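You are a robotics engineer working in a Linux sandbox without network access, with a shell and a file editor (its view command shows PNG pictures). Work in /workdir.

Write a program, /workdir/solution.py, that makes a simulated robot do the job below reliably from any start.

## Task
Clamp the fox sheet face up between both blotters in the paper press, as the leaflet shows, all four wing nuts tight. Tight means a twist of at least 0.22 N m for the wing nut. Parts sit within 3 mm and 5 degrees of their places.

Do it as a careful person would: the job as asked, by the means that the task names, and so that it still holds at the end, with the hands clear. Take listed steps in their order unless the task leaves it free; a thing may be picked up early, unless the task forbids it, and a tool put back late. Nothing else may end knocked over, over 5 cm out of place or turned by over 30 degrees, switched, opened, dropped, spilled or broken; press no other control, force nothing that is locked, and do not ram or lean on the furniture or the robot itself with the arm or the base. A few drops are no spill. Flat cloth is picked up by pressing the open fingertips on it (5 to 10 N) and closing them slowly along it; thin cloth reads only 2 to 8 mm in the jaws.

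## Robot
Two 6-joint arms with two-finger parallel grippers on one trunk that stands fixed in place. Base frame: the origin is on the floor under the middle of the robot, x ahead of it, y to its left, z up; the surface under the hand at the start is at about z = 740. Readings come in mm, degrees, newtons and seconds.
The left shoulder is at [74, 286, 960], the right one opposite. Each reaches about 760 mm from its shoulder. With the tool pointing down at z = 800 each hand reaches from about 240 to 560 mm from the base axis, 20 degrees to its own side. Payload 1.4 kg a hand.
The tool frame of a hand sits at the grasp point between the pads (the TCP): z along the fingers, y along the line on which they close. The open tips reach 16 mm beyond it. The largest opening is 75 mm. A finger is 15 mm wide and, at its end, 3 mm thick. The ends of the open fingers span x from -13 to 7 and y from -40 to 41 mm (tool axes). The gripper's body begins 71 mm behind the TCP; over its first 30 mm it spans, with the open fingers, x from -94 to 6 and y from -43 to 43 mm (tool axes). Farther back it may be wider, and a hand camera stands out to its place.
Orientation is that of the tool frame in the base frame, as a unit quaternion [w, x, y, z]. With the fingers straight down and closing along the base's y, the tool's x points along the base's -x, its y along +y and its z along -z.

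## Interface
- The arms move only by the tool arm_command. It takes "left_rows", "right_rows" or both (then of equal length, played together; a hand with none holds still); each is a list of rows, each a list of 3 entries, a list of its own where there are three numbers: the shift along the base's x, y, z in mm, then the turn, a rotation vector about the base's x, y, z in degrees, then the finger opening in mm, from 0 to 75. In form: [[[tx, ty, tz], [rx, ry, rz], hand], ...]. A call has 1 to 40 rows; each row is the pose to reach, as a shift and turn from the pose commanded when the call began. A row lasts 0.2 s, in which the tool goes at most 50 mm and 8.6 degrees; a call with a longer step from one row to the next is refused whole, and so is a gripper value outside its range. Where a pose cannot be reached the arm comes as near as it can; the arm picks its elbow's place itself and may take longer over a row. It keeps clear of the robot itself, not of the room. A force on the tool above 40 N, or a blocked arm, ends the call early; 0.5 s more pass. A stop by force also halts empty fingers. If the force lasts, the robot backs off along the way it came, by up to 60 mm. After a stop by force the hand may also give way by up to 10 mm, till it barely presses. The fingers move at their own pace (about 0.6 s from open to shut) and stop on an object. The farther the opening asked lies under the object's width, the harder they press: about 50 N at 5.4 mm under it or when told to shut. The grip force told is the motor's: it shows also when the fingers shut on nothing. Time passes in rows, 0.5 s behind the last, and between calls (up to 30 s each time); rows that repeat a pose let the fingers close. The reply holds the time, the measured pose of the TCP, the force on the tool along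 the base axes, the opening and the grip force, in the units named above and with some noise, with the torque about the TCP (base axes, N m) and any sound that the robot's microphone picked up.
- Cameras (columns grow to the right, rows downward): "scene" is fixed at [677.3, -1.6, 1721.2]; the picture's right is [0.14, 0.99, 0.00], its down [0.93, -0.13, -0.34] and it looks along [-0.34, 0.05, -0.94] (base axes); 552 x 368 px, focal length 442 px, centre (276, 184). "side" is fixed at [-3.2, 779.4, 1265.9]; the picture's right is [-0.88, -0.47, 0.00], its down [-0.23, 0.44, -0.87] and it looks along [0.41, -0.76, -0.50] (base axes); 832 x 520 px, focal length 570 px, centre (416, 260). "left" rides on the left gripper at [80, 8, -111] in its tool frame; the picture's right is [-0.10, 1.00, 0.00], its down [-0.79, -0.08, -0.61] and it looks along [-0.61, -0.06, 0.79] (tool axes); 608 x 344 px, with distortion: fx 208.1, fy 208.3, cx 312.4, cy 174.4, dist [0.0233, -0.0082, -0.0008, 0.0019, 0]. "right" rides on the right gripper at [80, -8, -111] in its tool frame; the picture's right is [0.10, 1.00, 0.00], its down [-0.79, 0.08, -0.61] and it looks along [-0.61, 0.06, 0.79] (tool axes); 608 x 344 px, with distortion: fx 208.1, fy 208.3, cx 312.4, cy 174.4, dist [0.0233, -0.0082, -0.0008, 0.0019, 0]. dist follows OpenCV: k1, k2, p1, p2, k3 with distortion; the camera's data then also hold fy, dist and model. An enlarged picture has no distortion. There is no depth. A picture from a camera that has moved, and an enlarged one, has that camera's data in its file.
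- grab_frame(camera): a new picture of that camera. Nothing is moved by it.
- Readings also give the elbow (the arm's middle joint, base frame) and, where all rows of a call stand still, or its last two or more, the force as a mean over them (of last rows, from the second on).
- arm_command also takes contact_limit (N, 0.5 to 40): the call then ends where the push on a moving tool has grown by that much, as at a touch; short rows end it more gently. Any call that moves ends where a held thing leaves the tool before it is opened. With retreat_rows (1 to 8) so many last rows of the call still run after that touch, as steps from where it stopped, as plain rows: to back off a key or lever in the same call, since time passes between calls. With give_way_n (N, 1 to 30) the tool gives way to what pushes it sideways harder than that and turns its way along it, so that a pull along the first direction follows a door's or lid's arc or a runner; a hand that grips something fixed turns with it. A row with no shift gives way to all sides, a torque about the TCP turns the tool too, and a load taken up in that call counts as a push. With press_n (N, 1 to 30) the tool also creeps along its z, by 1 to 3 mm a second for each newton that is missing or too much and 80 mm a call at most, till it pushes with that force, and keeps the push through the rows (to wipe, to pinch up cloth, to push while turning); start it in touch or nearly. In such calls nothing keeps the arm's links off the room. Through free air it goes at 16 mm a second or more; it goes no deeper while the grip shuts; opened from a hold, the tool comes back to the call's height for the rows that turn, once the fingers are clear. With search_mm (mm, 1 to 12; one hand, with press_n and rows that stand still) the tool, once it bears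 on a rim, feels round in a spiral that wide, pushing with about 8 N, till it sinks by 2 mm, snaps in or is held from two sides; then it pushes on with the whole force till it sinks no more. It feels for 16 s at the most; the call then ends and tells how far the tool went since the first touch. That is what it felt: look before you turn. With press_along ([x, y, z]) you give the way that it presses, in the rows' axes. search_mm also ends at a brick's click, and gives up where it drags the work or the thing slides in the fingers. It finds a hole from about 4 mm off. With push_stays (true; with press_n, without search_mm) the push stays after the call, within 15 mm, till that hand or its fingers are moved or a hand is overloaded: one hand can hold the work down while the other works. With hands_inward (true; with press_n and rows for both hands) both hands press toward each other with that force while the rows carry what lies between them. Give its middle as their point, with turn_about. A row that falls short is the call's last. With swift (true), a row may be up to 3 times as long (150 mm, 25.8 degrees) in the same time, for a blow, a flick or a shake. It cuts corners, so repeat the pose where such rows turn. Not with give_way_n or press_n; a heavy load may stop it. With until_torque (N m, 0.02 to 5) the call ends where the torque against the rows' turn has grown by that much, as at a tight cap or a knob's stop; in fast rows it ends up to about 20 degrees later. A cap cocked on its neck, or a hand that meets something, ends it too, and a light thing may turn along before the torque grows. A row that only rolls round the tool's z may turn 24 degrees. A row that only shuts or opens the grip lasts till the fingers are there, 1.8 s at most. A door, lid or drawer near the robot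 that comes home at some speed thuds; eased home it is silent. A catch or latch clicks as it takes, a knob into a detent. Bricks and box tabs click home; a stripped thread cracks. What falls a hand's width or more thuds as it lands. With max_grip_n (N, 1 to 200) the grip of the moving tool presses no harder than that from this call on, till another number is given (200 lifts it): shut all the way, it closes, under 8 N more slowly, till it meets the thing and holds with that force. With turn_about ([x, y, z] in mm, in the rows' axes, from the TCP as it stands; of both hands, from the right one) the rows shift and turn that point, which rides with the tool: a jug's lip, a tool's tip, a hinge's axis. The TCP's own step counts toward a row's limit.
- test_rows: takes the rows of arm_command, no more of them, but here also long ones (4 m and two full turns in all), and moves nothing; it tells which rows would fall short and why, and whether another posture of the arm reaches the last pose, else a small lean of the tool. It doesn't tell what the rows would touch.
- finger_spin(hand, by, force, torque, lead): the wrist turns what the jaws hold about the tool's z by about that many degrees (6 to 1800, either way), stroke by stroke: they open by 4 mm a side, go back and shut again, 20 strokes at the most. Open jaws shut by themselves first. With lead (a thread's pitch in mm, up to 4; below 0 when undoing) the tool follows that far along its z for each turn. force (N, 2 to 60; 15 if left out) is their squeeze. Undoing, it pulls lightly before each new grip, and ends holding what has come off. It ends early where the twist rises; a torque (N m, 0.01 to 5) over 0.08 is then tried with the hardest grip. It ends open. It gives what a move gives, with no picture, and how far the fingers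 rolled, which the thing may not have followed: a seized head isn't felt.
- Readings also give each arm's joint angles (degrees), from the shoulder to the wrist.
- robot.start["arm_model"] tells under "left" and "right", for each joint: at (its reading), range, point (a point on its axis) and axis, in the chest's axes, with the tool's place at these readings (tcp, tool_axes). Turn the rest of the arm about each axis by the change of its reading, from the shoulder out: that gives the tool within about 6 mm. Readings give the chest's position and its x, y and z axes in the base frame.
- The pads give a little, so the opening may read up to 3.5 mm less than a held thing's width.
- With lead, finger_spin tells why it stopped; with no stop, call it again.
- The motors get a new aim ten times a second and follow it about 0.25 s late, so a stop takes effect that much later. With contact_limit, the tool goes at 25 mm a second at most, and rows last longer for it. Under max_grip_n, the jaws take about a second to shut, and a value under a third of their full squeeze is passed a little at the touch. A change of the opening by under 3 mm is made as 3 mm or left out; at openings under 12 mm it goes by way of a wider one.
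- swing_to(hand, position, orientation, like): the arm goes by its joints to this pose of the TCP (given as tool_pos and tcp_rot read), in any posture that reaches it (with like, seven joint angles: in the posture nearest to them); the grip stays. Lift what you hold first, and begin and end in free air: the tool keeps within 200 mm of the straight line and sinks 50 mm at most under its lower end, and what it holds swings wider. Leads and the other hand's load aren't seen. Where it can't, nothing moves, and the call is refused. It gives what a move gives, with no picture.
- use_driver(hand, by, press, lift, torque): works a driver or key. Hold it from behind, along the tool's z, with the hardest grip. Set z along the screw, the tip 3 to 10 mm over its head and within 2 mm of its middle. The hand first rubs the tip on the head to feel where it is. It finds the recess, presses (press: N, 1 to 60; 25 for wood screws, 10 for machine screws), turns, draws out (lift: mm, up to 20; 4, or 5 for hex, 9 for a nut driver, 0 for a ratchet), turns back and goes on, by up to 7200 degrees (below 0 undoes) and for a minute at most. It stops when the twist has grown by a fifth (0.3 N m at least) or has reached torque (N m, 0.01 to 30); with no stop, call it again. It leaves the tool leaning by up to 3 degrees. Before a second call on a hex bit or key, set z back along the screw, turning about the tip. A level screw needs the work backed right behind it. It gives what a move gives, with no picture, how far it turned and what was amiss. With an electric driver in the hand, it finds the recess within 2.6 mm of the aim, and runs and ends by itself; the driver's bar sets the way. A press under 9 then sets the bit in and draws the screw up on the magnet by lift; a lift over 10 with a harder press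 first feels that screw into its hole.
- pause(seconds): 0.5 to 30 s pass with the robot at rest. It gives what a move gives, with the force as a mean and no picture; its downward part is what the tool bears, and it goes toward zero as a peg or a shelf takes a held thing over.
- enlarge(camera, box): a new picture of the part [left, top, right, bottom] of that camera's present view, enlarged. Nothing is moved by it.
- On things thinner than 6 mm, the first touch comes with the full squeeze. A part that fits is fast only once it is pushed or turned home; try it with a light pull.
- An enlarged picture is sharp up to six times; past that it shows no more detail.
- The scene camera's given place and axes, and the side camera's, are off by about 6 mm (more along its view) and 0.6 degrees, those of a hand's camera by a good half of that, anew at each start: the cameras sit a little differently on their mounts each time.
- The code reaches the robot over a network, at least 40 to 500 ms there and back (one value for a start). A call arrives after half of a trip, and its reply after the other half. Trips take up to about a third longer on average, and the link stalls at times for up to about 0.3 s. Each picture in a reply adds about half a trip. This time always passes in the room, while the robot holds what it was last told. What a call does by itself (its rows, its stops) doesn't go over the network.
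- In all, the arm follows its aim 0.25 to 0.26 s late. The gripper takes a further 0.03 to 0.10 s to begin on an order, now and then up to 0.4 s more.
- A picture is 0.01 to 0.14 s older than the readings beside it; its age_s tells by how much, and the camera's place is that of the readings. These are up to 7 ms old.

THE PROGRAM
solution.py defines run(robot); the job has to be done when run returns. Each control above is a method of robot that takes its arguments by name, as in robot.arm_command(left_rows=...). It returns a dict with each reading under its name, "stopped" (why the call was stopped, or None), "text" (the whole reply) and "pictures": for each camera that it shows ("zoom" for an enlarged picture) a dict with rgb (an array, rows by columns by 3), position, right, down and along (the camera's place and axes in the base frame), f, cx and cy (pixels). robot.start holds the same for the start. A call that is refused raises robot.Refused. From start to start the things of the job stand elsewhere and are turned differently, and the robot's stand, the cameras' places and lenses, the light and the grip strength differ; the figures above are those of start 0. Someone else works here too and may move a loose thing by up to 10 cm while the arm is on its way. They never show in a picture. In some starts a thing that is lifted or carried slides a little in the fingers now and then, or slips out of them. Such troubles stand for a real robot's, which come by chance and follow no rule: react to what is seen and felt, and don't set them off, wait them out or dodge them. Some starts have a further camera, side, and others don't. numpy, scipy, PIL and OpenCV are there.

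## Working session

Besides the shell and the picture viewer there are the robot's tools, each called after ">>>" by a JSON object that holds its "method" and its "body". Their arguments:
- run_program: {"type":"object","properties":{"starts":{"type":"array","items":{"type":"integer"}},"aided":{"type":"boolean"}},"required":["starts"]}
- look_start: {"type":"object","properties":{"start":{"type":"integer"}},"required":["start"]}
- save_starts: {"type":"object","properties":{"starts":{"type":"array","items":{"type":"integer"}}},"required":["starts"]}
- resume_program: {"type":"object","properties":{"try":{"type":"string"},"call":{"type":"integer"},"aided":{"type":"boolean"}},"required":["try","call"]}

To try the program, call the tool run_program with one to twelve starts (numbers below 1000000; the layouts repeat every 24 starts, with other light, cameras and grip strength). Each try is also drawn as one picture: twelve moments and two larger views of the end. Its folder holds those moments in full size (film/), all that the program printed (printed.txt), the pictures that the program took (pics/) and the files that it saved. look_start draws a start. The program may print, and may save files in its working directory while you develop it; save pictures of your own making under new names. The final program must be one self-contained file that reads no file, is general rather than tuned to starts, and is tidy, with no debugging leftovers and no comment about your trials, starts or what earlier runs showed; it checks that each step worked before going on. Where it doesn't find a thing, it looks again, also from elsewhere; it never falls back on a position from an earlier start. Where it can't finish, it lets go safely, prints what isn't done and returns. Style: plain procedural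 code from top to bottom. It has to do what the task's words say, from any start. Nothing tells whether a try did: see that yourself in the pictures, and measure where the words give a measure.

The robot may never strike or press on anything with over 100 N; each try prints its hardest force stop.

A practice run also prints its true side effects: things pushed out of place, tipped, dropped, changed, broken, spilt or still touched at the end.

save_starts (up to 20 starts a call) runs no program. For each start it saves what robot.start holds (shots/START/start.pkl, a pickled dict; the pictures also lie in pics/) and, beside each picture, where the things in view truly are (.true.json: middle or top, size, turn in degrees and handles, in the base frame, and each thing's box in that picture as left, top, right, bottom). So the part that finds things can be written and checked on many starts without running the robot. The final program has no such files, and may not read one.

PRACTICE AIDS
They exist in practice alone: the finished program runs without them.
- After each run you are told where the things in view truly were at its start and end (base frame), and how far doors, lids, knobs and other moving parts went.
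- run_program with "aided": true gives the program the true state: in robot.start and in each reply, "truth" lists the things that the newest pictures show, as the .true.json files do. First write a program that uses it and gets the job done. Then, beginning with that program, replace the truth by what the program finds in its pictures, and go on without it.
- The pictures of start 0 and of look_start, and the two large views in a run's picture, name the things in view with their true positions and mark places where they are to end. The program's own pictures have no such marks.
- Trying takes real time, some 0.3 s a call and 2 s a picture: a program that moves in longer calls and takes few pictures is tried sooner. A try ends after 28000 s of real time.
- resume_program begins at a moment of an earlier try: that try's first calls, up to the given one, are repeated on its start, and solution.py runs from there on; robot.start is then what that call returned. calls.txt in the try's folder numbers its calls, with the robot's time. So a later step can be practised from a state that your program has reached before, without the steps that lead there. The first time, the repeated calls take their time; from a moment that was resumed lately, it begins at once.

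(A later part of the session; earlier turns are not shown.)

```bash
cd /workdir && cat src/k_nuts.py src/l_moving.py
```

```text
# ---------------------------------------------------------------- wing nuts

PITCH, NUT_OPENING = 1.25, 56
# The nuts are first left this far over their washers, so that none of them tips the plate.
SLACK = 0.9
TIGHT_TORQUE = 0.36


def middle_yaw(arm, point):
    """The yaw of the hand over the point at which the wrist can turn equally far both ways."""
    outward = heading(point - arm.root)
    return outward - joints_for(arm, round_hub(point, outward))[0][5]


def spin_room(arm, seat, base=None):
    """The room to spare that the arm has for half-turn strokes at this stud."""
    outward, room = heading(stud_tip(seat, base) - arm.root), 99
    for turn in (0, 90, -90, 45, -45):
        T = on_stud(seat, outward + turn, SPIN_LEAN, base)
        room = min(room, joints_for(arm, shifted(T, 40 * Z))[1], joints_for(arm, T)[1])
        if room < 0 or room_for(arm, T, NUT_OPENING, ["stud", "part", "base", "plate", "handle"], lift=40) < 0:
            return -1
    return room


def spinners(seat):
    """The arms that can turn a nut on this stud, the one with the most room first."""
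    rated = [(spin_room(arm, seat), arm) for arm in job.arms]
    return [arm for room, arm in sorted(rated, key=lambda r: -r[0]) if room > 0]


def round_hub(bottom, yaw):
    """The tool pose with the fingers round the hub of a nut whose underside is at this point."""
    return tips_round(bottom + 6 * Z, pointing_down(yaw, SPIN_LEAN), bottom[2] + 3)


def swing(arm, T, axis, degrees, speed=25, **options):
    """Takes the tool from T round the upright line through the point axis."""
    poses = [turned(T, axis, Z, a) for a in np.linspace(0, degrees, int(abs(degrees) / 12) + 2)[1:]]
    return glide(arm, *poses, speed=speed, **options)


def see_nut(arm, seat, foot, gap, yaws):
    """Measures a nut on its stud: the middle of the washer's top, the gap between them and the wings' heading."""
    view = hand_view(arm, [foot - 8 * Z, foot + 30 * Z], 28)
    nut, found = locate(view, NUT, [flat(*foot + gap * Z, yaw) for yaw in yaws], 12, [10, 10, 0.02, 0.02, 0.02, 8])
    own = SimpleNamespace(**{**vars(view), "screens": view.screens + [apply(nut, piece) for piece in NUT.body]})
    under = flat(*nut[:2, 3], foot[2] - 4)
    away = unit((foot - view.T[:3, 3]) * [1, 1, 0])
    rim = make_kind(WASHER.body, darkness, dark_inside, 1)
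    washer, washer_fit = best_fit(own, rim, [shifted(under, d * away) for d in (0, 3, -3, 6, -6)], 3,
                                  [5, 5, 0.02, 0.02, 0.02, 0.02], 0.7)
    show("washer", own, washer[:3, 3] - foot, washer_fit)  # DEV
    foot, sight = apply(washer, 4 * Z), nut[:3, 3] - view.T[:3, 3]
    gap = nut[2, 3] - foot[2] + sight[2] * ((foot - nut[:3, 3]) @ away) / (sight @ away)
    nut, found = best_fit(view, NUT, [pose(nut[:3, :3], foot + gap * Z)], 1.5, [0.1, 0.1, 3, 0.02, 0.02, 5])
    show("nut", view, nut[2, 3] - foot[2], heading(nut[:3, 0]), found)  # DEV
    if found < 0.2 or washer_fit < 0.35 or not -3 < nut[2, 3] - foot[2] < 11:
        raise Trouble("a nut does not stand on its stud as it should")
    gap = max(0, nut[2, 3] - foot[2])
    seat.nut.T = flat(*stud_tip(seat) + (gap - bare_length(seat)) * Z, heading(nut[:3, 0]))
    return foot, gap, heading(nut[:3, 0])


def check_studs():
    """Looks with the fixed camera whether a washer or a nut has stayed on a stud or has left it."""
    for seat in job.seats:
        tip = stud_tip(seat)
        view = scene_view(tip, 40)
        rings = np.array([circle(tip + 10 * Z, radius, 48)[0] for radius in (11, 13, 15, 17)])
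        brass = brassy(sample(view.image, project(view, rings))).reshape(8, -1).mean(0).max()
        show("census", view, seat.index, brass)  # DEV
        if not seat.washer and washer_is_on(view, seat, tip):
            seat.washer = new_part(WASHER, washer_place(seat, tip), "on")
            job.washers.append(seat.washer)
        elif seat.washer and not seat.nut and brass > 0.25:
            seat.nut = new_part(NUT, flat(*tip - 3 * Z), "on")
            job.nuts.append(seat.nut)
        elif seat.nut and not seat.down and brass < 0.1:
            seat.nut.state, seat.nut = "loose", None


def start_nut(arm, seat):
    """Sets the held nut on the stud, gives it half a turn and tries with a light pull that the thread has taken."""
    yaw = middle_yaw(arm, stud_tip(seat)) + 90
    for tip in touch_downs(arm, seat, yaw):
        checked(swing(arm, holding_over(arm, tip, yaw, -9), tip, -180, 18))
        checked(glide(arm, holding_over(arm, tip, yaw - 180, 7), speed=4))
        log("pull", gap_over(arm, tip), arm.force)  # DEV
        if gap_over(arm, tip)[2] < 2.5 and arm.force[2] < -2.5:
            break
        checked(glide(arm, holding_over(arm, tip, yaw - 180, 12), speed=4))
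        checked(swing(arm, holding_over(arm, tip, yaw - 180, 12), tip, 180))
    checked(send(arm, [forward(arm, arm.q)]))
    seat.nut = arm.held
    let_go(arm, NUT_OPENING, "on")


def wings_at(arm, foot, wings):
    """The yaw that lines the fingers up with the wings, and how far the wrist can turn on from there."""
    middle = middle_yaw(arm, foot)
    ahead = 18 + wrap(wings - middle - 18, 180)
    return middle + ahead, ahead + 108


def come_to_nut(arm, seat):
    """Brings the open fingers to a nut on its stud and measures it."""
    foot = stud_tip(seat) - bare_length(seat) * Z
    gap, wings = seat.nut.T[2, 3] - foot[2], heading(seat.nut.T[:3, 0])
    if np.linalg.norm(tool_pose(arm)[:3, 3] - foot) > 45:
        travel(arm, shifted(round_hub(foot + gap * Z, wings_at(arm, foot, wings)[0]), 26 * Z), NUT_OPENING)
    return see_nut(arm, seat, foot, gap, wings + np.arange(0, 180, 15))


def shut_round(arm, T, width):
    """Shuts the fingers at T on a hub or a stud; goes higher where they meet the washer and lower where they miss."""
    opening = arm.opening
    for _ in range(4):
        settle(arm, T, 1.5, 3)
        gap = fingers(arm, 0)
        log("hub", between(T, tool_pose(arm))[:3], gap)  # DEV
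        if width - 4 < gap < width + 2:
            return T
        fingers(arm, opening)
        T = shifted(T, (tool_pose(arm)[2, 3] - T[2, 3] + (3 if gap > width else -3)) * Z)
        checked(glide(arm, T, speed=5))
    raise Trouble("the fingers did not close on a nut or a stud as they should")


def take_hub(arm, bottom, yaw):
    """Turns the open fingers round the stud to the yaw and shuts them on the nut's hub."""
    T, here, outward = round_hub(bottom, yaw), tool_pose(arm), heading(bottom - arm.root)
    start = outward + wrap(heading(-here[:3, 0]) - outward)
    height = (here[2, 3] - T[2, 3]) * (here[2, 3] - T[2, 3] > 8)
    if abs(yaw - start) > 3:
        checked(swing(arm, shifted(round_hub(bottom, start), height * Z), bottom, yaw - start))
    if height:
        checked(glide(arm, T, speed=10))
    return shut_round(arm, T, 16)


def turn_nut(arm, bottom, wings, degrees, torque, speed):
    """Turns a nut in strokes by the degrees or up to the torque; tells whether the torque stopped it."""
    while degrees > 20:
        yaw, travel_left = wings_at(arm, bottom, wings)
        stroke = min(degrees, 180, travel_left)
        reply = swing(arm, take_hub(arm, bottom, yaw), bottom, -stroke, speed, until_torque=torque)
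        log("stroke", stroke, wrap(yaw - heading(-tool_pose(arm)[:3, 0]) - 90) + 90, arm.torque[2], arm.gap, reply["stopped"])  # DEV
        fingers(arm, NUT_OPENING)
        if reply["stopped"]:
            regain(arm)
            return True
        bottom, wings, degrees = bottom - stroke * PITCH / 360 * Z, yaw - stroke + 1, degrees - stroke
    return False


def run_down(arm, seat):
    """Turns a started nut down until it is close over its washer."""
    for _ in range(5):
        foot, gap, wings = come_to_nut(arm, seat)
        degrees = (gap - SLACK) / PITCH * 360
        seat.down = degrees < 90
        if seat.down:
            break
        turn_nut(arm, foot + gap * Z, wings, min(degrees, 1260), 0.2, 25)
    checked(rise(arm, 35))
    if not seat.down:
        raise Trouble("a nut does not run down")


def tighten(arm, seat):
    """Turns a nut by half a turn at the most; tells whether it got tight and how far it went."""
    foot, gap, wings = come_to_nut(arm, seat)
    tight = turn_nut(arm, foot + gap * Z, wings, 180, TIGHT_TORQUE, 7.5)
    went = (wings - see_nut(arm, seat, foot, gap, wings + np.arange(0, 180, 15))[2] + 10) % 180 - 10
    log("TIGHTEN", seat.index, gap, tight, went)  # DEV
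    checked(rise(arm, 35))
    return tight, went


# ---------------------------------------------------------------- moving things to where the arms can work

# The larger this is, in square mm, the later the towed press swings in behind its stud.
SWING_LAG = 36000


def see_press(guesses, reach):
    """Measures with the fixed camera where the closed press stands, which is near one of the guessed bases."""
    plates = [base @ inv(job.base) @ job.plate.T for base in guesses]
    view = scene_view([apply(T, corners(PRESS)) for T in plates], reach + 15)
    T, found = best_fit(view, PLATE, nudged(best_overlaps(view, PLATE, plates, reach)[0]), 5, [30, 30, 0.02, 0.02, 0.02, 5], 0.8)
    show("press", view, between(plates[0], T), found)  # DEV
    if found < 0.45:
        raise Trouble("the press is not where it was")
    press_is_at(levelled(levelled(T, job.plate.T[2, 3]) @ inv(job.plate.T) @ job.base, BASE_Z))


def leading_seat(shift):
    return max(job.seats, key=lambda seat: stud_tip(seat) @ shift)


def towed(shift):
    """Where the base ends when its leading stud is drawn along by the shift: it swings in behind that stud."""
    seat, base = leading_seat(shift), job.base
    for _ in range(5):
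        tip = stud_tip(seat, base)
        swing_in = np.degrees(np.cross(tip - base[:3, 3], shift / 5)[2] / SWING_LAG)
        base = shifted(turned(base, tip, Z, swing_in), shift / 5)
    return base


def off_path(target, points):
    """How far the points lie from the ground that the press may sweep on its way to the target."""
    way = between(job.base, target)
    return np.min([box_distance(twisted(job.base, share * way * [1, 1, 1, 1, 1, turn]), (*PRESS, 200), points)
                   for share in np.linspace(0, 1, 10) for turn in (0.3, 1.5)], axis=0)


def within_one_reach(base, spare):
    seats = sorted(job.seats, key=lambda seat: -stud_tip(seat, base)[0])
    return any(all(spin_room(arm, seat, base) > spare for seat in seats) for arm in job.arms)


def working_place():
    """The nearest place for the press where one hand can turn all four nuts."""
    if within_one_reach(job.base, 6 if job.home is None else 2) and over_board(job.base[:3, 3], -22):
        return job.base
    rack = apply(job.rack, along_sides(corners((50, 70)), 6)[0])
    shifts = sorted(itertools.product(range(-200, 41, 10), range(-105, 361, 15), [0]), key=lambda d: np.hypot(1.2 * d[0], d[1]))
    bases = [towed(np.array(shift, float)) for shift in shifts if np.hypot(*shift[:2]) > 24]
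    for inset, spare in ((72, 15), (58, 12), (45, 9), (40, 7), (32, 5)):
        for base in bases:
            if (over_board(base[:3, 3], -inset) and within_one_reach(base, spare)
                    and off_path(base, rack).min() > min(10, off_path(job.base, rack).min() - 3)):
                return base
    raise Trouble("there is no place where a hand reaches all four studs")


def haul(arm, way, weight=0.0):
    """Slides the gripped press along the twist, bearing this weight, and lets go; tells how far the hand came.

    The pull that this takes is learnt from how far the soft arm falls short or runs ahead.
    """
    start, length, share = tool_pose(arm), np.linalg.norm(way[:2]) + 0.01, 0.0
    pull = 2 * unit(way[:3])
    for _ in range(int(length / 20) + 10):
        step = 30 if (1 - share) * length > 50 else 15
        goal = twisted(start, way * min(share + step / length, 1))
        goal[2, 3] = tool_pose(arm)[2, 3]
        arm.burden = -pull - weight * Z
        checked(glide(arm, goal, speed=6))
        share = between(start, tool_pose(arm))[:2] @ way[:2] / length ** 2
        log("haul", share * length, pull[:2], between(goal, tool_pose(arm)), arm.force)  # DEV
        if (1 - share) * length < 3 or arm.adrift:
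            break
        short = between(tool_pose(arm), goal)[:3] * [1, 1, 0]
        pull = pull + (0.09 if short @ pull > 0 else 0.16) * short
        pull = pull * min(1, 16 / np.linalg.norm(pull))
    arm.burden = 0 * Z
    checked(send(arm, joint_rows(arm, [arm.q], 8)))
    come = between(start, tool_pose(arm)) * [1, 1, 0, 0, 0, 1]
    let_go(arm, NUT_OPENING, "laid")
    checked(rise(arm, 45))
    park(arm)
    return come


def take_stud(arm, seat, yaw):
    if seat.nut:
        foot, gap, wings = come_to_nut(arm, seat)
        return take_hub(arm, foot + gap * Z, wings_at(arm, foot, wings)[0])

    def round_stud(tip):
        return tips_round(tip - 4 * Z, pointing_down(yaw, SPIN_LEAN), tip[2] - 0.75 * bare_length(seat))

    tip = stud_tip(seat)
    travel(arm, shifted(round_stud(tip), 22 * Z), 36)
    tip = find_stud(hand_view(arm, [tip, tip - 20 * Z], 26), seat, tip, 18)
    checked(glide(arm, shifted(round_stud(tip), 14 * Z), round_stud(tip), speed=8))
    return shut_round(arm, round_stud(tip), 8)


def tow_press(target):
    """Draws the press along by a stud, so that nothing rubs on the sheets, which are not clamped yet."""
    seat = leading_seat(between(job.base, target)[:3])
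    shift, options = stud_tip(seat, target) - stud_tip(seat), []
    for arm, turn in itertools.product(job.arms, range(-80, 81, 20)):
        yaw = heading(stud_tip(seat) - arm.root) + turn
        T = on_stud(seat, yaw, SPIN_LEAN)
        room = min(room_for(arm, T, NUT_OPENING, names_at(seat)), joints_for(arm, shifted(T, shift + 40 * Z))[1], 12)
        options.append((room - abs(turn) / 100, arm, yaw))
    room, arm, yaw = max(options, key=lambda o: o[0])
    if room < 0:
        raise Trouble("no hand can draw the press to where it is wanted")
    log("TOW", arm.name, seat.index, shift, between(job.base, target), room)  # DEV
    job.home = job.base if job.home is None else job.home
    take_stud(arm, seat, yaw)
    guess = towed(haul(arm, np.r_[shift, 0, 0, 0])[:3])
    see_press([turned(guess, stud_tip(seat, guess), Z, a) for a in (0, 4, -4, 8, -8, 12, -12, 16, -16)], 16)
    rel("blotter", "press plate")  # DEV


def plan_slide(target):
    """The arm and the grip on the handle with which the press can be slid to the target."""
    options, skip = [], ["handle", "plate", "stud", "base"] + [name_of(part) for part in press_parts()]
    for arm, (grip, lean) in itertools.product(job.arms, handle_grips()):
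        ends = [job.plate.T @ grip, target @ inv(job.base) @ job.plate.T @ grip]
        room = room_along(arm, ends + [shifted(T, 45 * Z) for T in ends])
        if (room > 1 and posture_ok(arm, ends[0], HANDLE_OPENING, 1, skip[:2])
                and posture_ok(arm, ends[1], HANDLE_OPENING, 5, skip)):
            options.append((min(room, 24) - abs(lean) / 4, arm, grip))
    if not options:
        raise Trouble("no hand can slide the press to where it is wanted")
    return max(options, key=lambda o: o[0])[1:]


def slide_press(target):
    """Slides the clamped press by its handle, with a part of its weight taken off the board."""
    arm, grip = plan_slide(target)
    log("SLIDE", arm.name, grip[:3, 2], between(job.base, target))  # DEV
    plate = job.plate.T
    take_handle(arm, grip)
    come = haul(arm, between(job.base, target), 4)
    job.plate.T = plate
    see_press(swivelled(twisted(job.base, come), (0, 4, -4)), 20)
    rel("blotter", "press plate")  # DEV


def setting_down(kind, hold, R, spot):
    """The tool pose, turned as R, in which the held part or the fingers just touch the spot."""
    T = pose(R, spot - R @ apply(hold, kind.middle))
    lowest = np.vstack([apply(T @ hold, np.vstack(kind.body)), apply(T, TIP_CORNERS)])[:, 2].min()
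    return shifted(T, (spot[2] - lowest) * Z)


def righting_lean(hold, wanted=0):
    """The lean in which the hand holds the part most nearly at the wanted tilt, and by how much it misses that."""
    miss, lean = min((abs(tilt_of(pose(pointing_down(0, lean), 0 * Z) @ hold) - wanted), lean) for lean in range(-28, 45, 3))
    return lean, miss


def free_spots(part, near, target):
    """Places on the board with room for the fingers and off the press's way, nearest to the point first."""
    grid = itertools.product(np.arange(30 - BOARD[0], 120, 20), np.arange(30 - BOARD[1], BOARD[1] - 29, 20), [0])
    spots = apply(job.board, list(grid))
    room = clearances(np.c_[spots + 8 * Z, np.zeros(len(spots))][:, None], ["table", "board", name_of(part)]).min(0)
    spots = spots[(room > 42) & (off_path(target, spots) > 52)]
    return spots[np.argsort(np.linalg.norm(spots - near, axis=1))]


def ways_to_take(part, righting, original=None):
    """Arm, grip (turn and lean) and the lean for setting down, for the proper grips on a part; the best first.

    A nut that has tipped beyond its side is righted in steps, from one way of resting to the next.
    """
    options, tilt = [], tilt_of(part.T)
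    wanted, allowed = (0, 35) if tilt < 105 else (85, 12) if tilt < 150 else (118, 12)
    skews = (0, 10, -10, 20, -20) if part.kind is WASHER and not lies_flat(part) else (0,)
    for arm, lean in itertools.product(job.arms, range(-25, 45, 6)):
        for turn, askew in itertools.product([best_grip(arm, part, lean)[1]] if lies_flat(part) else (0, 180), skews):
            T = grip_pose(part, turn + askew, lean)
            later, miss = righting_lean(inv(T) @ part.T, wanted) if righting else (lean, 0)
            room = room_for(arm, T, grip_size(part)[1], [name_of(original or part)]) if miss < allowed else 0
            if room > 0:
                rating = min(room, 8) - miss / 2 - (abs(lean - 8) + abs(later - 8)) / 12 - abs(askew) / 2 + whim()
                options.append((rating, arm, (turn + askew, lean), later))
    return [option[1:] for option in sorted(options, key=lambda o: -o[0])]


def ways_to_pinch(part):
    """The same for any way at all to get the fingertips round a part that is hemmed in."""
    options = []
    for arm, grip in itertools.product(job.arms, itertools.product(range(0, 360, 15), range(-24, 45, 11), (0, 5, -5))):
        turn, lean, back = grip
        room = room_for(arm, grip_pose(part, *grip), grip_size(part, turn)[1], [name_of(part)])
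        if room > 0:
            rating = min(room, 5) - abs(back) / 3 - abs(lean - 8) / 12 - abs(wrap(turn, 90)) / 30 + whim()
            options.append((rating, arm, grip, lean))
    return [option[1:] for option in sorted(options, key=lambda o: -o[0])]


def plan_setting_down(arm, part, hold, lean, takers, target):
    """The tool pose that sets the part on a free spot: upright for one of the takers, else ready for righting."""
    near = np.mean([hand.root * [1, 1, 0] + [330, 0, BOARD_Z] for hand in [arm] + takers[:1]], axis=0)
    for spot in free_spots(part, near, target)[:40]:
        for turn in (0, 30, -30, 60, -60, 90, -90):
            T = setting_down(part.kind, hold, pointing_down(heading(spot - arm.root) + turn, lean), spot)
            if room_for(arm, T, grip_size(part)[1], [name_of(part)]) < 3:
                continue
            laid = SimpleNamespace(kind=part.kind, T=T @ hold)
            if tilt_of(laid.T) > 40:
                if ways_to_take(laid, True, part):
                    return T
                continue
            laid.T = levelled(laid.T, spot[2] - underside(part.kind))
            if not takers or any(best_grip(taker, laid, SPIN_LEAN, part)[0] > 4 for taker in takers):
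                return T
    return None


def set_down(arm, T):
    part = arm.held
    travel(arm, shifted(T, 35 * Z))
    settle(arm, shifted(T, 35 * Z), 3, 2)
    bear_down(arm, T, 2)
    let_go(arm, min(75, arm.gap + 16))
    checked(rise(arm, 40))
    look_at(arm, part, 14)


def moves_for(parts, takers):
    """Parts, each with ways to take it and with the hands that should reach it afterwards; the most useful first."""
    for righting, wanted in ((True, takers), (True, []), (False, [])):
        for part in parts:
            if wanted is takers or not lies_flat(part):
                yield part, ways_to_take(part, righting), wanted
    for part in parts:
        yield part, ways_to_pinch(part), []


def move_small(parts, takers, target):
    """Brings one of the washers or nuts to a free spot off the press's way, if it can be upright and to a taker."""
    for part, ways, wanted in moves_for(parts, takers):
        for arm, grip, later in ways[:12]:
            T = plan_setting_down(arm, part, inv(grip_pose(part, *grip)) @ part.T, later, wanted, target)
            if T is not None:
                log("MOVE", arm.name, part.T[:3, 3], tilt_of(part.T), grip, later, T[:3, 3])  # DEV
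                if pick_small(arm, part, *grip):
                    set_down(arm, T)
                return
    raise Trouble("no hand can move a loose part to a better place")
```

```bash
cd /workdir && cat src/m_steps.py src/dev.py build.py
```

```text
# ---------------------------------------------------------------- the steps of the job

def loose(parts):
    return [part for part in parts if part.state == "loose"]


def in_the_way(target):
    """The loose parts that the press would meet on its way to the target."""
    if np.linalg.norm(between(job.base, target)) < 1:
        return []
    return [part for part in loose(job.washers + job.nuts) if off_path(target, part.T[:3, 3]) < 16 + part.kind.half[0]]


def plan_washer(target):
    """The best way to bring a flat washer straight to a bare stud, or None; those in the press's way go first."""
    options, first = [], [name_of(part) for part in in_the_way(target)]
    for arm, lean in itertools.product(job.arms, (SPIN_LEAN, 0, 22)):
        takes = [best_grip(arm, part, lean) + (part,) for part in loose(job.washers) if lies_flat(part)]
        puts = [best_approach(arm, seat, lean) + (seat,) for seat in job.seats if not seat.washer]
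        for (take_room, turn, part), (put_room, yaw, seat) in itertools.product(takes, puts):
            if take_room > 0 and put_room > 3:
                rating = min(take_room, put_room, 8) - abs(lean - SPIN_LEAN) / 6 + 20 * (name_of(part) in first) + whim()
                options.append((rating, arm, part, turn, lean, seat, yaw))
    return max(options, key=lambda o: o[0])[1:] if options else None


def bring_press():
    """Looks afresh at the press's way to its working place; clears a part off that way, or else tows the press."""
    survey()
    target = working_place()
    if in_the_way(target):
        move_small(in_the_way(target), [], target)
    elif target is not job.base:
        tow_press(target)


def put_washers():
    for _ in range(20):
        bare = [seat for seat in job.seats if not seat.washer]
        if not bare:
            rel("blotter", "press plate", "spacer washer"); snapshot("washers")  # DEV
            return
        if not loose(job.washers):
            raise Trouble("a washer was not found")
        target = working_place()
        option = plan_washer(target)
        takers = [arm for arm in job.arms if any(best_approach(arm, seat, SPIN_LEAN)[0] > 3 for seat in bare)]
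        if option:
            arm, part, turn, lean, seat, yaw = option
            log("WASHER", arm.name, part.T[:3, 3], turn, lean, seat.index, yaw)  # DEV
            if pick_small(arm, part, turn, lean):
                fit_washer(arm, seat, yaw)
        elif target is job.base or takers and (in_the_way(target) or not all(map(lies_flat, loose(job.washers)))):
            first = [name_of(part) for part in in_the_way(target)]
            move_small(sorted(loose(job.washers), key=lambda w: (name_of(w) not in first, lies_flat(w))), takers, target)
        else:
            bring_press()
    raise Trouble("the washers are not all on")


def plan_nut():
    """The best way to bring a standing nut straight to a stud that has none, or None."""
    options = []
    for seat in job.seats:
        for arm in [] if seat.nut else spinners(seat):
            for part in filter(lies_flat, loose(job.nuts)):
                room, turn = best_grip(arm, part, SPIN_LEAN)
                if room > 0:
                    rating = min(room, 6) + min(spin_room(arm, seat), 10) / 2 - part.T[1, 3] / 1000 + whim()
                    options.append((rating, arm, part, turn, seat))
    return max(options, key=lambda o: o[0])[1:] if options else None


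def bring_nut(bare):
    """Starts a nut on a stud or, where none lies ready for that, moves one to where it can be taken to the bare one."""
    option = plan_nut()
    if option:
        arm, part, turn, seat = option
        log("NUT", arm.name, part.T[:3, 3], turn, seat.index)  # DEV
        if pick_small(arm, part, turn, SPIN_LEAN):
            start_nut(arm, seat)
    else:
        move_small(sorted(loose(job.nuts), key=lambda nut: -nut.T[1, 3] - 30 * whim()), spinners(bare), job.base)


def put_nuts():
    for _ in range(30):
        target = working_place()
        started = [seat for seat in job.seats if seat.nut and not seat.down]
        bare = [seat for seat in job.seats if not seat.nut]
        if target is not job.base:
            bring_press()
        elif started:
            arms = spinners(started[0])
            run_down(min(arms, key=lambda arm: np.linalg.norm(tool_pose(arm)[:3, 3] - stud_tip(started[0]))), started[0])
            snapshot("down%d" % sum(seat.down for seat in job.seats))  # DEV
        elif not bare:
            return
        elif not loose(job.nuts):
            raise Trouble("a nut was not found")
        else:
            bring_nut(bare[0])
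    raise Trouble("the nuts are not all on")


def tighten_nuts():
    """Goes round crosswise until none of the nuts gives any more at the full twist."""
    firm = 0
    for seat in job.seats * 9:
        arms = spinners(seat)
        if not arms:
            bring_press()
            continue
        tight, went = tighten(max(arms, key=lambda arm: arm.side), seat)
        firm = 0 if not tight else firm + 1 if went < 12 else 1
        rel("press plate", "wing nut", "press base")  # DEV
        if firm == 4:
            snapshot("tight")  # DEV
            return
    raise Trouble("the nuts are not all tight")


def return_press():
    for shift, turn in ((5, 3), (8, 5), (20, 10)):
        way = between(job.base, job.base if job.home is None else job.home)
        if np.linalg.norm(way[:2]) < shift and abs(way[5]) < turn:
            return
        slide_press(job.home)
    raise Trouble("the press is not back at its place")


def calibrate_arms():
    for arm in job.arms:
        if not arm.calibrated:
            calibrate(arm)
    snapshot("cal")  # DEV


# ---------------------------------------------------------------- recovery

def put_away(arm):
    """Sets a held washer or nut down on a free spot."""
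    part = arm.held
    checked(rise(arm, 35))
    T = plan_setting_down(arm, part, arm.hold, righting_lean(arm.hold)[0], [], job.base)
    if T is None:
        raise Trouble("there is no free spot for the part in the hand")
    set_down(arm, T)


def on_a_stud(part, T):
    """Whether the part is a nut that is so low over a stud that its thread may have taken."""
    return part.kind is NUT and any(np.linalg.norm(T[:3, 3] - stud_tip(seat) + 8 * Z) < 14 for seat in job.seats)


def make_safe(arm):
    """Relaxes the arm, sets down what it holds, except a sheet, and takes the hand clear."""
    part = arm.held
    arm.burden = arm.burden * Z * (not job.closed)
    note(job.robot.pause(seconds=1))
    if arm.adrift:
        regain(arm)
    send(arm, joint_rows(arm, [against_friction(arm, arm.q, arm.q)], 8))
    if any(part is sheet for sheet in job.sheets):
        checked(rise(arm, 30))
        return
    if part is job.plate and arm.gap > 12 and not job.closed:
        put_plate_back(arm)
    elif part and part is not job.plate and arm.gap > 2 and not on_a_stud(part, tool_pose(arm) @ arm.hold):
        put_away(arm)
    release(arm)


def release(arm):
    """Opens the hand where it is and takes it up where it is near anything."""
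    arm.burden = 0 * Z
    let_go(arm, max(arm.opening, arm.gap + 20))
    if job.closed:
        job.plate.T, job.plate.state = plate_place(), "laid"
    if clearance(arm_balls(arm, arm.q, arm.opening)) < 25:
        rise(arm, 40)


def lower_load(arm):
    """Lowers what the hand holds until it is just over whatever is beneath."""
    for _ in range(4):
        glide(arm, shifted(tool_pose(arm), -max(0, clearance(tool_balls(tool_pose(arm), arm.opening, arm.load))) * Z), speed=8)


def withdraw(arm):
    """Lets go safely of anything that the hand still holds and folds the arm away."""
    for action in (make_safe, lower_load, release):
        try:
            if arm.held or arm.opening < 10:
                action(arm)
        except (Trouble, job.robot.Refused) as trouble:
            print("While letting go: %s." % trouble)
    try:
        park(arm)
    except (Trouble, job.robot.Refused) as trouble:
        print("The %s arm is not folded away: %s." % (arm.name, trouble))


def progress():
    return job.stacked + job.closed + sum(bool(seat.washer) + bool(seat.nut) + seat.down for seat in job.seats)


def whim():
    """A random amount for rating a choice; it grows with the setbacks since the last progress, so other ways get tried."""
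    return 2.5 * job.setbacks * job.chance.random() if job.setbacks and progress() <= job.reached else 0.0


def attempt(step):
    """Runs a step; after trouble it makes the hands safe, looks round anew and goes on with the step."""
    job.setbacks, job.reached = 0, progress()
    while True:
        try:
            if job.troubled:
                for arm in job.arms:
                    make_safe(arm)
                survey()
                job.troubled = False
            return step()
        except (Trouble, job.robot.Refused) as trouble:
            log("TROUBLE", step.__name__, repr(trouble)); snapshot("trouble%d" % job.calls)  # DEV
            job.setbacks = 1 if progress() > job.reached else job.setbacks + 1
            job.troubled, job.reached = True, max(job.reached, progress())
            if job.setbacks == 8:
                raise Trouble(str(trouble))


def start_job(robot):
    job.robot = robot
    job.robot = Spy(robot)  # DEV
    job.arms = [make_arm("left"), make_arm("right")]
    note(robot.start)
    job.scene_pose = camera_pose(robot.start["pictures"]["scene"])
    job.sheets, job.plate = [new_part(kind, None, "racked") for kind, _, _ in SLOTS], new_part(PLATE, None)
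    job.washers, job.nuts, job.seats = [], [], new_seats()
    job.base = job.home = None
    job.setbacks, job.chance = 0, np.random.default_rng(0)
    job.stacked, job.surveyed, job.closed, job.troubled = 0, False, False, False


STEPS = [(survey, "finding the parts"), (calibrate_arms, "calibrating the arms"), (stack_sheets, "laying the sheets"),
         (lay_plate, "laying the plate"), (survey, "finding the washers and nuts"),
         (put_washers, "putting on the washers"), (put_nuts, "putting on the nuts"),
         (tighten_nuts, "tightening the nuts"), (return_press, "sliding the press back to its place")]


def do_steps(steps):
    for i, (step, _) in enumerate(steps):
        try:
            attempt(step)
        except Trouble as trouble:
            print("Not done: %s (%s)." % (", ".join(name for _, name in steps[i:]), trouble))
            return False
    return True


def run(robot):
    start_job(robot)
    if do_steps(STEPS):
        print("The press is loaded and its four nuts are tight.")
    for arm in job.arms:
        withdraw(arm)
# development aids
import pickle, time, os
np.set_printoptions(precision=2, suppress=True, linewidth=200)
_n = [0]
def log(*a):
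    with open('log.txt', 'a') as f:
        print('[%.0f #%d]' % (getattr(job, 'now', 0), getattr(job, 'calls', 0)), *[('%.2f' % x if isinstance(x, (float, np.floating)) else x) for x in a], file=f)
def overlay(view):
    im = np.ascontiguousarray(view.image[:, :, ::-1].astype('u1'))
    v, uv, w, g = getattr(job, 'last_fit', (None,) * 4)
    if v is view:
        for p, gg, ww in zip(uv, g, w):
            if abs(p).max() < 5000: cv2.circle(im, (int(p[0]), int(p[1])), 1, (0, 255, 0) if gg > .3 else (0, 0, 255) if ww > .3 else (255, 0, 0), -1)
    return im
def show(name, view, *a, **extra):
    _n[0] += 1
    os.makedirs('dbg', exist_ok=True)
    f = 'dbg/%03d_%s' % (_n[0], name)
    cv2.imwrite(f + '.jpg', overlay(view), [1, 88])
    pickle.dump(dict(rgb=view.image.astype('u1'), T=view.T, f=view.f, centre=view.centre, screens=view.screens, tools=[tool_pose(x) for x in job.arms], gaps=[x.gap for x in job.arms], **extra), open(f + '.pkl', 'wb'))
    log(f[4:], *a)
def load_view(f):
    d = pickle.load(open(f, 'rb'))
    return SimpleNamespace(image=d['rgb'].astype('f4'), **d)
class Spy:
    def __init__(s, r): s.r = r; s.start = r.start; s.Refused = r.Refused; job.calls = 0; job.truth = r.start.get('truth')
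    def __getattr__(s, k):
        def call(**kw):
            job.calls += 1
            r = getattr(s.r, k)(**kw)
            job.now = r.get('time_s', getattr(job, 'now', 0))
            if r.get('truth'): job.truth = r['truth']
            odd = [l for l in r['text'].split('\n') if not l.startswith(('time_s', 'left_', 'right_', 'chest', 'left joints', 'right joints', 'taken')) and 'times; it has' not in l]
            if odd: log('   >>', k, ' | '.join(odd)[:400])
            return r
        return call
KINDS = dict(NUT=NUT, WASHER=WASHER, PLATE=PLATE, BLOTTER=BLOTTER, FOX=FOX)
class _P(pickle.Pickler):
    def persistent_id(s, o):
        for k, v in KINDS.items():
            if o is v: return k
class _U(pickle.Unpickler):
    def persistent_load(s, k): return KINDS[k]
def snapshot(name):
    d = {k: v for k, v in vars(job).items() if k not in ('robot', 'last_fit')}
    with open('state_%s.pkl' % name, 'wb') as f: _P(f).dump((d, job.robot.start))
    log('snapshot', name)
def load_state(f):
    d, start = _U(open(f, 'rb')).load()
    vars(job).update(d)
    for a in job.arms: a.burden = getattr(a, 'burden', 0 * Z)
    for k, v in dict(setbacks=0, chance=np.random.default_rng(0), home=None, stacked=3, surveyed=True, troubled=False, closed=job.plate.state=='laid').items():
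        if not hasattr(job, k): setattr(job, k, v)
    if not hasattr(job, 'seats'): job.seats = new_seats()
    return start
def restore(robot, f):
    start = load_state(f); calls = job.calls
    now = robot.start
    job.robot = Spy(robot); job.robot.start = start; job.calls = calls
    if 'left_tool_pos' in now: note(now)
def truth(name):
    return [t for t in job.truth if t['name'] == name]
def shot(name, cam, P, pad):
    if cam == 'side': v = enlarged('side', camera_pose(job.robot.start['pictures']['side']), P, pad)
    elif cam == 'scene': v = scene_view(P, pad)
    else: v = hand_view(cam, P, pad)
    show(name, v); return v
def record(arm, part, options):
    with open('moves.pkl', 'ab') as f: pickle.dump((arm.name, np.array([inverse(arm, T)[0] for T in part]), arm.q, arm.held and arm.held.kind.half[0], arm.force, arm.torque, arm.gap, list(options)), f)
def rel(*names):
    if not job.truth: return
    job.robot.grab_frame(camera='scene')
    if not truth('press base'): return log('TRUE no base')
    b=truth('press base')[0]
    log('TRUE',b['centre'][:2],b['yaw'],[(t['name'][-5:],np.subtract(t['centre'],b['centre']).tolist(),wrap(t['yaw']-b['yaw'],180),t['tilt']) for name in names for t in truth(name) if t['tilt'] not in (88,92) and t is not b])

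def resume(robot, name):
    import glob
    best = None
    for f in sorted(glob.glob('/workdir/runs/*/state_%s.pkl' % name))[::-1][:60]:
        d, _ = _U(open(f, 'rb')).load()
        miss = abs(d['now'] - robot.start['time_s'])
        if best is None or miss < best[0]: best = (miss, f)
        if miss < 1.2: break
    restore(robot, best[1]); log('RESUMED', best[1][14:], best[0])

def tr(name,near):
    job.robot.grab_frame(camera='scene')
    c=[t for t in job.truth if t['name']==name]
    if not c: log('TRUE none',name);return
    t=min(c,key=lambda t:np.linalg.norm(np.subtract(t['centre'],near)))
    log('TRUE',t['name'],t['centre'],t.get('yaw'),t.get('tilt'))
    return t

def probe(arm, seat):
    foot, gap, wings = come_to_nut(arm, seat)
    take_hub(arm, foot, wings_at(arm, foot, wings)[0])
    q0 = arm.q.copy(); c0 = inverse(arm, arm.command)[0]; out = []
    for k in range(1, 30):
        T = turned(forward(arm, c0), forward(arm, q0)[:3, 3], Z, -1.2 * k)
        send(arm, [T, T, T])
        out.append((round(float(q0[5] - arm.q[5]), 1), round(float(arm.torque[2]), 2)))
        if arm.torque[2] > 0.6: break
    log('PROBE', seat.index, out)
    send(arm, [forward(arm, arm.q)]); fingers(arm, NUT_OPENING)
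    log('PROBE went', wings - see_nut(arm, seat, foot, gap, wings + np.arange(0, 180, 15))[2])
    rise(arm, 35)
import sys,glob,re
# usage: build.py [final | experiment file]
mode=sys.argv[1] if len(sys.argv)>1 else 'dev'
parts=sorted(glob.glob('/workdir/src/[a-z]_*.py'))
s=''.join(open(p).read() for p in parts)
if mode=='final':
    s=''.join(l for l in s.splitlines(True) if not l.rstrip().endswith('# DEV')).rstrip()+'\n'
else:
    s+=open('/workdir/src/dev.py').read()
    open('/workdir/lib.py','w').write(s)
    if mode!='dev': s+=open(mode).read()
open('/workdir/solution.py','w').write(s)
compile(s,'solution.py','exec')
```

```bash
cd /workdir && grep -h "PLAN \(left\|right\) [0-9]" runs/04[4-9]_*/log.txt runs/05[0-1]_*/log.txt | awk '{print $5}' | sort -n | uniq -c; grep -h "touched" runs/04[4-9]_*/log.txt runs/05[0-1]_*/log.txt | sed 's/\[ */[/g' | awk '{print $6}' | sort -n | tr '\n' ' '; echo; cat exp15.py; cat t42.py; cat ed.py
```

```text
    162 36
      1 44
      1 48
      1 60
-5.46 -5.28 -5.17 -5.11 -4.84 -4.74 -4.69 -4.64 -4.35 -4.34 -4.21 -3.85 -3.85 -3.72 -3.51 -3.31 -3.17 -3.03 -3.02 -2.78 -2.73 -2.35 -2.35 -2.31 -2.23 -2.17 -2.16 -2.1 -2.05 -1.84 -1.74 -1.7 -1.69 -1.67 -1.63 -1.46 -1.43 -1.41 -1.4 -1.33 -1.28 -1.28 -1.27 -1.26 -1.26 -1.21 -1.18 -1.12 -1.11 -1.08 -1.06 -1.05 -1.01 -0.95 -0.95 -0.9 -0.89 -0.86 -0.85 -0.85 -0.83 -0.82 -0.8 -0.8 -0.76 -0.75 -0.72 -0.66 -0.64 -0.62 -0.6 -0.56 -0.55 -0.55 -0.39 -0.39 -0.37 -0.37 -0.37 -0.36 -0.34 -0.34 -0.33 -0.32 -0.3 -0.25 -0.21 -0.19 -0.12 -0.12 -0.12 -0.11 -0.11 -0.1 -0.05 -0.03 0.01 0.12 0.14 0.22 0.23 0.23 0.24 0.28 0.31 0.34 0.39 0.41 0.48 0.5 0.51 0.52 0.57 0.57 0.59 0.63 0.71 0.73 0.74 0.75 0.81 0.86 0.86 0.91 1. 1.06 1.06 1.07 1.1 1.12 1.18 1.2 1.22 1.28 1.33 1.35 1.38 1.46 1.56 1.59 1.6 1.67 1.71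 1.91 2.08 2.23 2.29 2.32 2.32 2.35 2.53 2.54 2.77 2.77 2.86 2.88 2.9 2.9 2.97 3.27 3.28 3.33 3.44 3.47 3.54 3.62 3.73 4.14 4.45 4.5 5.13 5.43 5.52 5.66 5.81 6.18 6.49 6.71 8.11 8.69 10.17 10.95 11.69 12.83 13.28 14.35 15.72 16.43 18.78 
def run(robot):
    start_job(robot); do_steps(STEPS[:2])
    for index, sheet in enumerate(job.sheets):
        arm, grip = plan_sheet(index); take_sheet(arm, sheet, grip); lay_sheet(arm, index)
        log('RESULT', index, sheet_offset(index)); rel("blotter", "fox sheet")
import glob,re,sys,ast
import numpy as np
def stack(l):
    T=ast.literal_eval(l[l.index('[(\''):])
    T=[t for t in T if abs(t[1][0])<70 and abs(t[1][1])<70 and t[1][2]<12 and t[0] in('otter','sheet')]
    T.sort(key=lambda t:t[1][2]); return [np.array([t[1][0],t[1][1],t[2]]) for t in T]
for d in sorted(sum([glob.glob('runs/%s*'%p) for p in sys.argv[1:]],[])):
    L=open(d+'/log.txt').read().split('\n'); last=None; out=[]; what=''
    for l in L:
        if 'PLAN' in l: m=re.search(r'PLAN (\w)\w+ (\d+) ',l); what='lay'+(m.group(1)+m.group(2) if m else 'P')
        if ' touch [' in l and what.startswith('lay'): what+=' z%.0f'%float(l[l.index('touch'):].split('[')[1].split()[2])
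        if 'slide with' in l: what='slide'
        if ' TRUE [' in l and "'otter'" in l:
            s=stack(l)
            if last is not None and what:
                n=len(s)-1
                mv=[(i,(s[i]-last[i]).astype(int).tolist()) for i in range(min(n,len(last))) if np.abs(s[i]-last[i]).max()>1.5]
                if what.startswith('lay') or mv: out.append('%s#%d%s'%(what,n,mv or ''))
            last=s; what=''
        if 'snapshot sheets' in l: break
    print(d[5:].replace('_start','/'),' | '.join(out).replace(', ',','))
import re
def sub(f,a,b,n=1):
    f='/workdir/src/'+f
    s=open(f).read(); assert a in s,(f,a); open(f,'w').write(s.replace(a,b) if n==0 else s.replace(a,b,n))
def func(f,name,new):
    f='/workdir/src/'+f
    s=open(f).read()
    m=re.search(r'^def %s\(.*?(?=^\n\n(?:def |# -|[A-Z_]+ = )|\Z)'%name,s,re.S|re.M); assert m,(f,name)
    tail=s[m.end():]
    new=new.strip('\n')
    open(f,'w').write(s[:m.start()]+(new+'\n'+(tail if tail else '\n\n') if new else tail[2:]))
```

```bash
cd /workdir && cat src/d_shapes.py | sed -n 1,110p; sed -n 1,80p src/e_survey.py
```

```text
# ---------------------------------------------------------------- shapes

def corners(half, z=0.0):
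    a, b = half[:2]
    return np.array([[a, b, z], [-a, b, z], [-a, -b, z], [a, -b, z]], float)


def along_sides(points, count, closed=True):
    """Points on the sides of a polygon and the directions of these sides."""
    starts, ends = (points, np.roll(points, -1, 0)) if closed else (points[:-1], points[1:])
    share = ((np.arange(count) + 0.5) / count)[:, None]
    P = starts[:, None] + (ends - starts)[:, None] * share
    return P.reshape(-1, 3), np.repeat(unit(ends - starts), count, 0)


def circle(centre, radius, count):
    angles = np.arange(count) * 2 * np.pi / count
    outward = np.c_[np.cos(angles), np.sin(angles), 0 * angles]
    return centre + radius * outward, np.cross(Z, outward)


def cylinder(radius, low, high):
    return np.vstack([circle(z * Z, radius, 32)[0] for z in (low, high)])


def block(half, low, high):
    return np.vstack([corners(half, low), corners(half, high)])


def picture_plane(eye, P, middle):
    """P as seen from the eye, in mm across the line of sight to the middle; anticlockwise stays so."""
    back = unit(eye - middle)
    across = unit(np.cross([0.6, 0.8, 0] if abs(back[2]) > 0.7 else Z, back))
    Q = (P - eye) @ np.c_[across, np.cross(back, across), back]
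    return Q[:, :2] * np.linalg.norm(eye - middle) / np.maximum(-Q[:, 2:], 1)


def rim_of(points):
    return cv2.convexHull(points.astype("f4"), returnPoints=False)[:, 0]


def uncovered(eye, P, parts, margin):
    """Which of the points lie outside the outlines of the convex parts."""
    free, spots = np.ones(len(P), bool), picture_plane(eye, P, P.mean(0))
    for part in parts:
        rim = picture_plane(eye, part, P.mean(0))
        rim = rim[rim_of(rim)]
        side = unit(np.roll(rim, -1, 0) - rim)
        free &= ((spots[:, None] - rim) * np.c_[side[:, 1], -side[:, 0]]).sum(2).max(1) > margin
    return free


def silhouette(eye, parts, step):
    """Points and directions on the outline of a body made of convex parts."""
    points, directions = [], []
    for i, part in enumerate(parts):
        rim = part[rim_of(picture_plane(eye, part, part.mean(0)))]
        sides = np.roll(rim, -1, 0) - rim
        ends = np.cumsum(np.linalg.norm(sides, axis=1))
        marks = np.arange(step / 2, ends[-1], step)
        side = np.searchsorted(ends, marks)
        D = unit(sides[side])
        P = rim[side] + sides[side] - D * (ends[side] - marks)[:, None]
        free = uncovered(eye, P, parts[:i] + parts[i + 1:], step / 3)
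        points.append(P[free])
        directions.append(D[free])
    return np.vstack(points), np.vstack(directions)


def make_kind(body, likeness, rule, step, marks=()):
    """A kind of part: convex pieces, the look of its outline, and edges marked on its top."""
    points = np.vstack(body)
    return SimpleNamespace(body=body, likeness=likeness, rule=rule, step=step, marks=marks,
                           middle=(points.max(0) + points.min(0)) / 2, half=np.ptp(points, axis=0) / 2)


WING = np.array([[x, y, z] for y in (-1.8, 1.8) for x, z in
                 ((5.9, 2.3), (13.2, 4.4), (19.8, 12.6), (17.3, 20.2), (11.6, 20.2), (6.1, 10.1))])
NUT = make_kind([cylinder(7.9, 0, 10.3), WING, WING * [-1, 1, 1]], brassy, brass_inside, 1.2,
                [circle(10.3 * Z, 4.35, 20) + (dark_inside,)])
WASHER = make_kind([cylinder(11, -4, 4)], darkness, grey_inside, 1.5, [circle(4 * Z, 4.4, 20) + (any_edge,)])
PLATE = make_kind([block(PRESS, 0, PLATE_THICK), block(HANDLE, PLATE_THICK, HANDLE_TOP)], woody, any_edge, 8,
                  [circle(stud + PLATE_THICK * Z, 5, 12) + (dark_inside,) for stud in STUDS])
BASE = make_kind([block(PRESS, -17, 0)], woody, None, 8, [along_sides(corners(OUTLINE), 30) + (dark_line,)])
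RIMMED_BASE = make_kind(BASE.body, woody, any_edge, 8, BASE.marks)
BLOTTER = make_kind([block((83, 62), -1, 1)], bluish, blue_inside, 5)
FOX = make_kind([block((74, 52.5), -0.3, 0.3)], None, any_edge, 5)


def edges_of(kind, eye):
    """The edges (points, directions, rule) that a part shows to an eye given in its own axes."""
    edges = [silhouette(eye, kind.body, kind.step) + (kind.rule,)] if kind.rule else []
    for P, D, rule in kind.marks:
        if unit(eye - P[0])[2] > 0.3:
            free = uncovered(eye, P, kind.body[1:], kind.step / 3)
            edges.append((P[free], D[free], rule))
    return edges


# ---------------------------------------------------------------- fitting shapes to pictures

def outward(view, T, P, D):
    """The pixels of the points P, which run anticlockwise along D as seen, and their outward normals."""
    pixels = project(view, apply(T, P))
    tangent = unit(project(view, apply(T, P + 0.1 * D)) - pixels)
    return pixels, np.c_[-tangent[:, 1], tangent[:, 0]]


def find_edges(view, T, P, D, rule, span):
    """Seeks edges up to span pixels across the projected points: their places, normals and strengths."""
# ---------------------------------------------------------------- finding the things

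MAP = np.stack(np.meshgrid(np.arange(180, 820, 2.0), np.arange(-600, 820, 2.0), indexing="ij"), -1)
# Where the sheets stand in their rack, in the order in which they are laid.
SLOTS = [(BLOTTER, 2, 67), (FOX, 49, 57.5), (BLOTTER, -48, 67)]


def new_part(kind, T, state="loose"):
    return SimpleNamespace(kind=kind, T=T, state=state, offset=np.zeros(3))


def box_of(part):
    return part.T @ flat(*part.kind.middle), part.kind.half


def stud_foot(i):
    return apply(job.base, STUDS[i])


def obstacles():
    """Boxes (pose, half sizes) round everything that the arms must keep clear of."""
    if not job.surveyed:
        return {"unknown": (flat(750, 0, 750), (500, 1200, 130))}
    boxes = {"trunk": (np.eye(4), TRUNK),
             "table": (job.board @ flat(200, 0, -58), (410, 1200, 50)),
             "board": (job.board @ flat(0, 0, -20), (*BOARD, 20)),
             "leaflet": (job.board @ pose(rot(Y, 31), [255, 60, 120]), (6, 270, 165)),
             "shirts": (job.board @ flat(100, -850, 40), (250, 380, 60)),
             "base": (job.base @ flat(0, 0, -11), (*PRESS, 11)),
             "rack": (job.rack @ flat(0, 0, 14), (50, 70, 14))}
    for i, stud in enumerate(STUDS):
        boxes["stud%d" % i] = (job.base @ flat(*stud + STUD_HEIGHT / 2 * Z), (4, 4, STUD_HEIGHT / 2))
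    if job.plate.state != "held":
        boxes["plate"] = (job.plate.T @ flat(0, 0, PLATE_THICK / 2), (*PRESS, PLATE_THICK / 2))
        boxes["handle"] = (job.plate.T @ flat(0, 0, HANDLE_TOP / 2), (*HANDLE, HANDLE_TOP / 2))
    for part in job.sheets + job.washers + job.nuts:
        if part.state != "held":
            boxes[name_of(part)] = box_of(part)
    return boxes


def name_of(part):
    return "handle" if part is job.plate else "part%d" % id(part)


def map_points(z):
    return np.dstack([MAP, np.full(MAP.shape[:2], z)])


def top_down(view, z):
    """The view drawn as a map of the level z, and which of the map's cells it shows."""
    return sample(view.image, project(view, map_points(z))), in_sight(view, map_points(z))


def masked_mean(values, mask, kernel):
    total, weight = (cv2.filter2D(a.astype("f4"), -1, kernel.astype("f4"), borderType=cv2.BORDER_CONSTANT)
                     for a in (values * mask, mask))
    return total / np.maximum(weight, 0.5 * kernel.sum())


def peaks(score, apart, count):
    """Map cells of the highest scores, at least so many mm apart."""
    score, cells = score.copy(), []
    for _ in range(count):
        cell = np.unravel_index(score.argmax(), score.shape)
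        if score[cell] > 0:
            cells.append(cell)
        score[np.linalg.norm(MAP - MAP[cell], axis=2) < apart] = 0
    return cells


def rectangles(evidence, half, z, yaws, allowed, count):
    """Poses of the rectangles that best match a map of evidence for (1) and against (-1) them."""
    reach = 2 * int(np.hypot(*half) / 2) + 20
    offsets = np.stack(np.meshgrid(*[np.arange(-reach, reach + 1, 2.0)] * 2, indexing="ij"), -1)
    scores = []
    for yaw in yaws:
        beyond = (np.abs(offsets @ rot(Z, yaw)[:2, :2]) - half).max(-1)
        kernel = np.where(beyond < 0, 1, -1.0 * (beyond < 18)).astype("f4")
        scores.append(cv2.filter2D(evidence.astype("f4"), -1, kernel, borderType=cv2.BORDER_CONSTANT))
```

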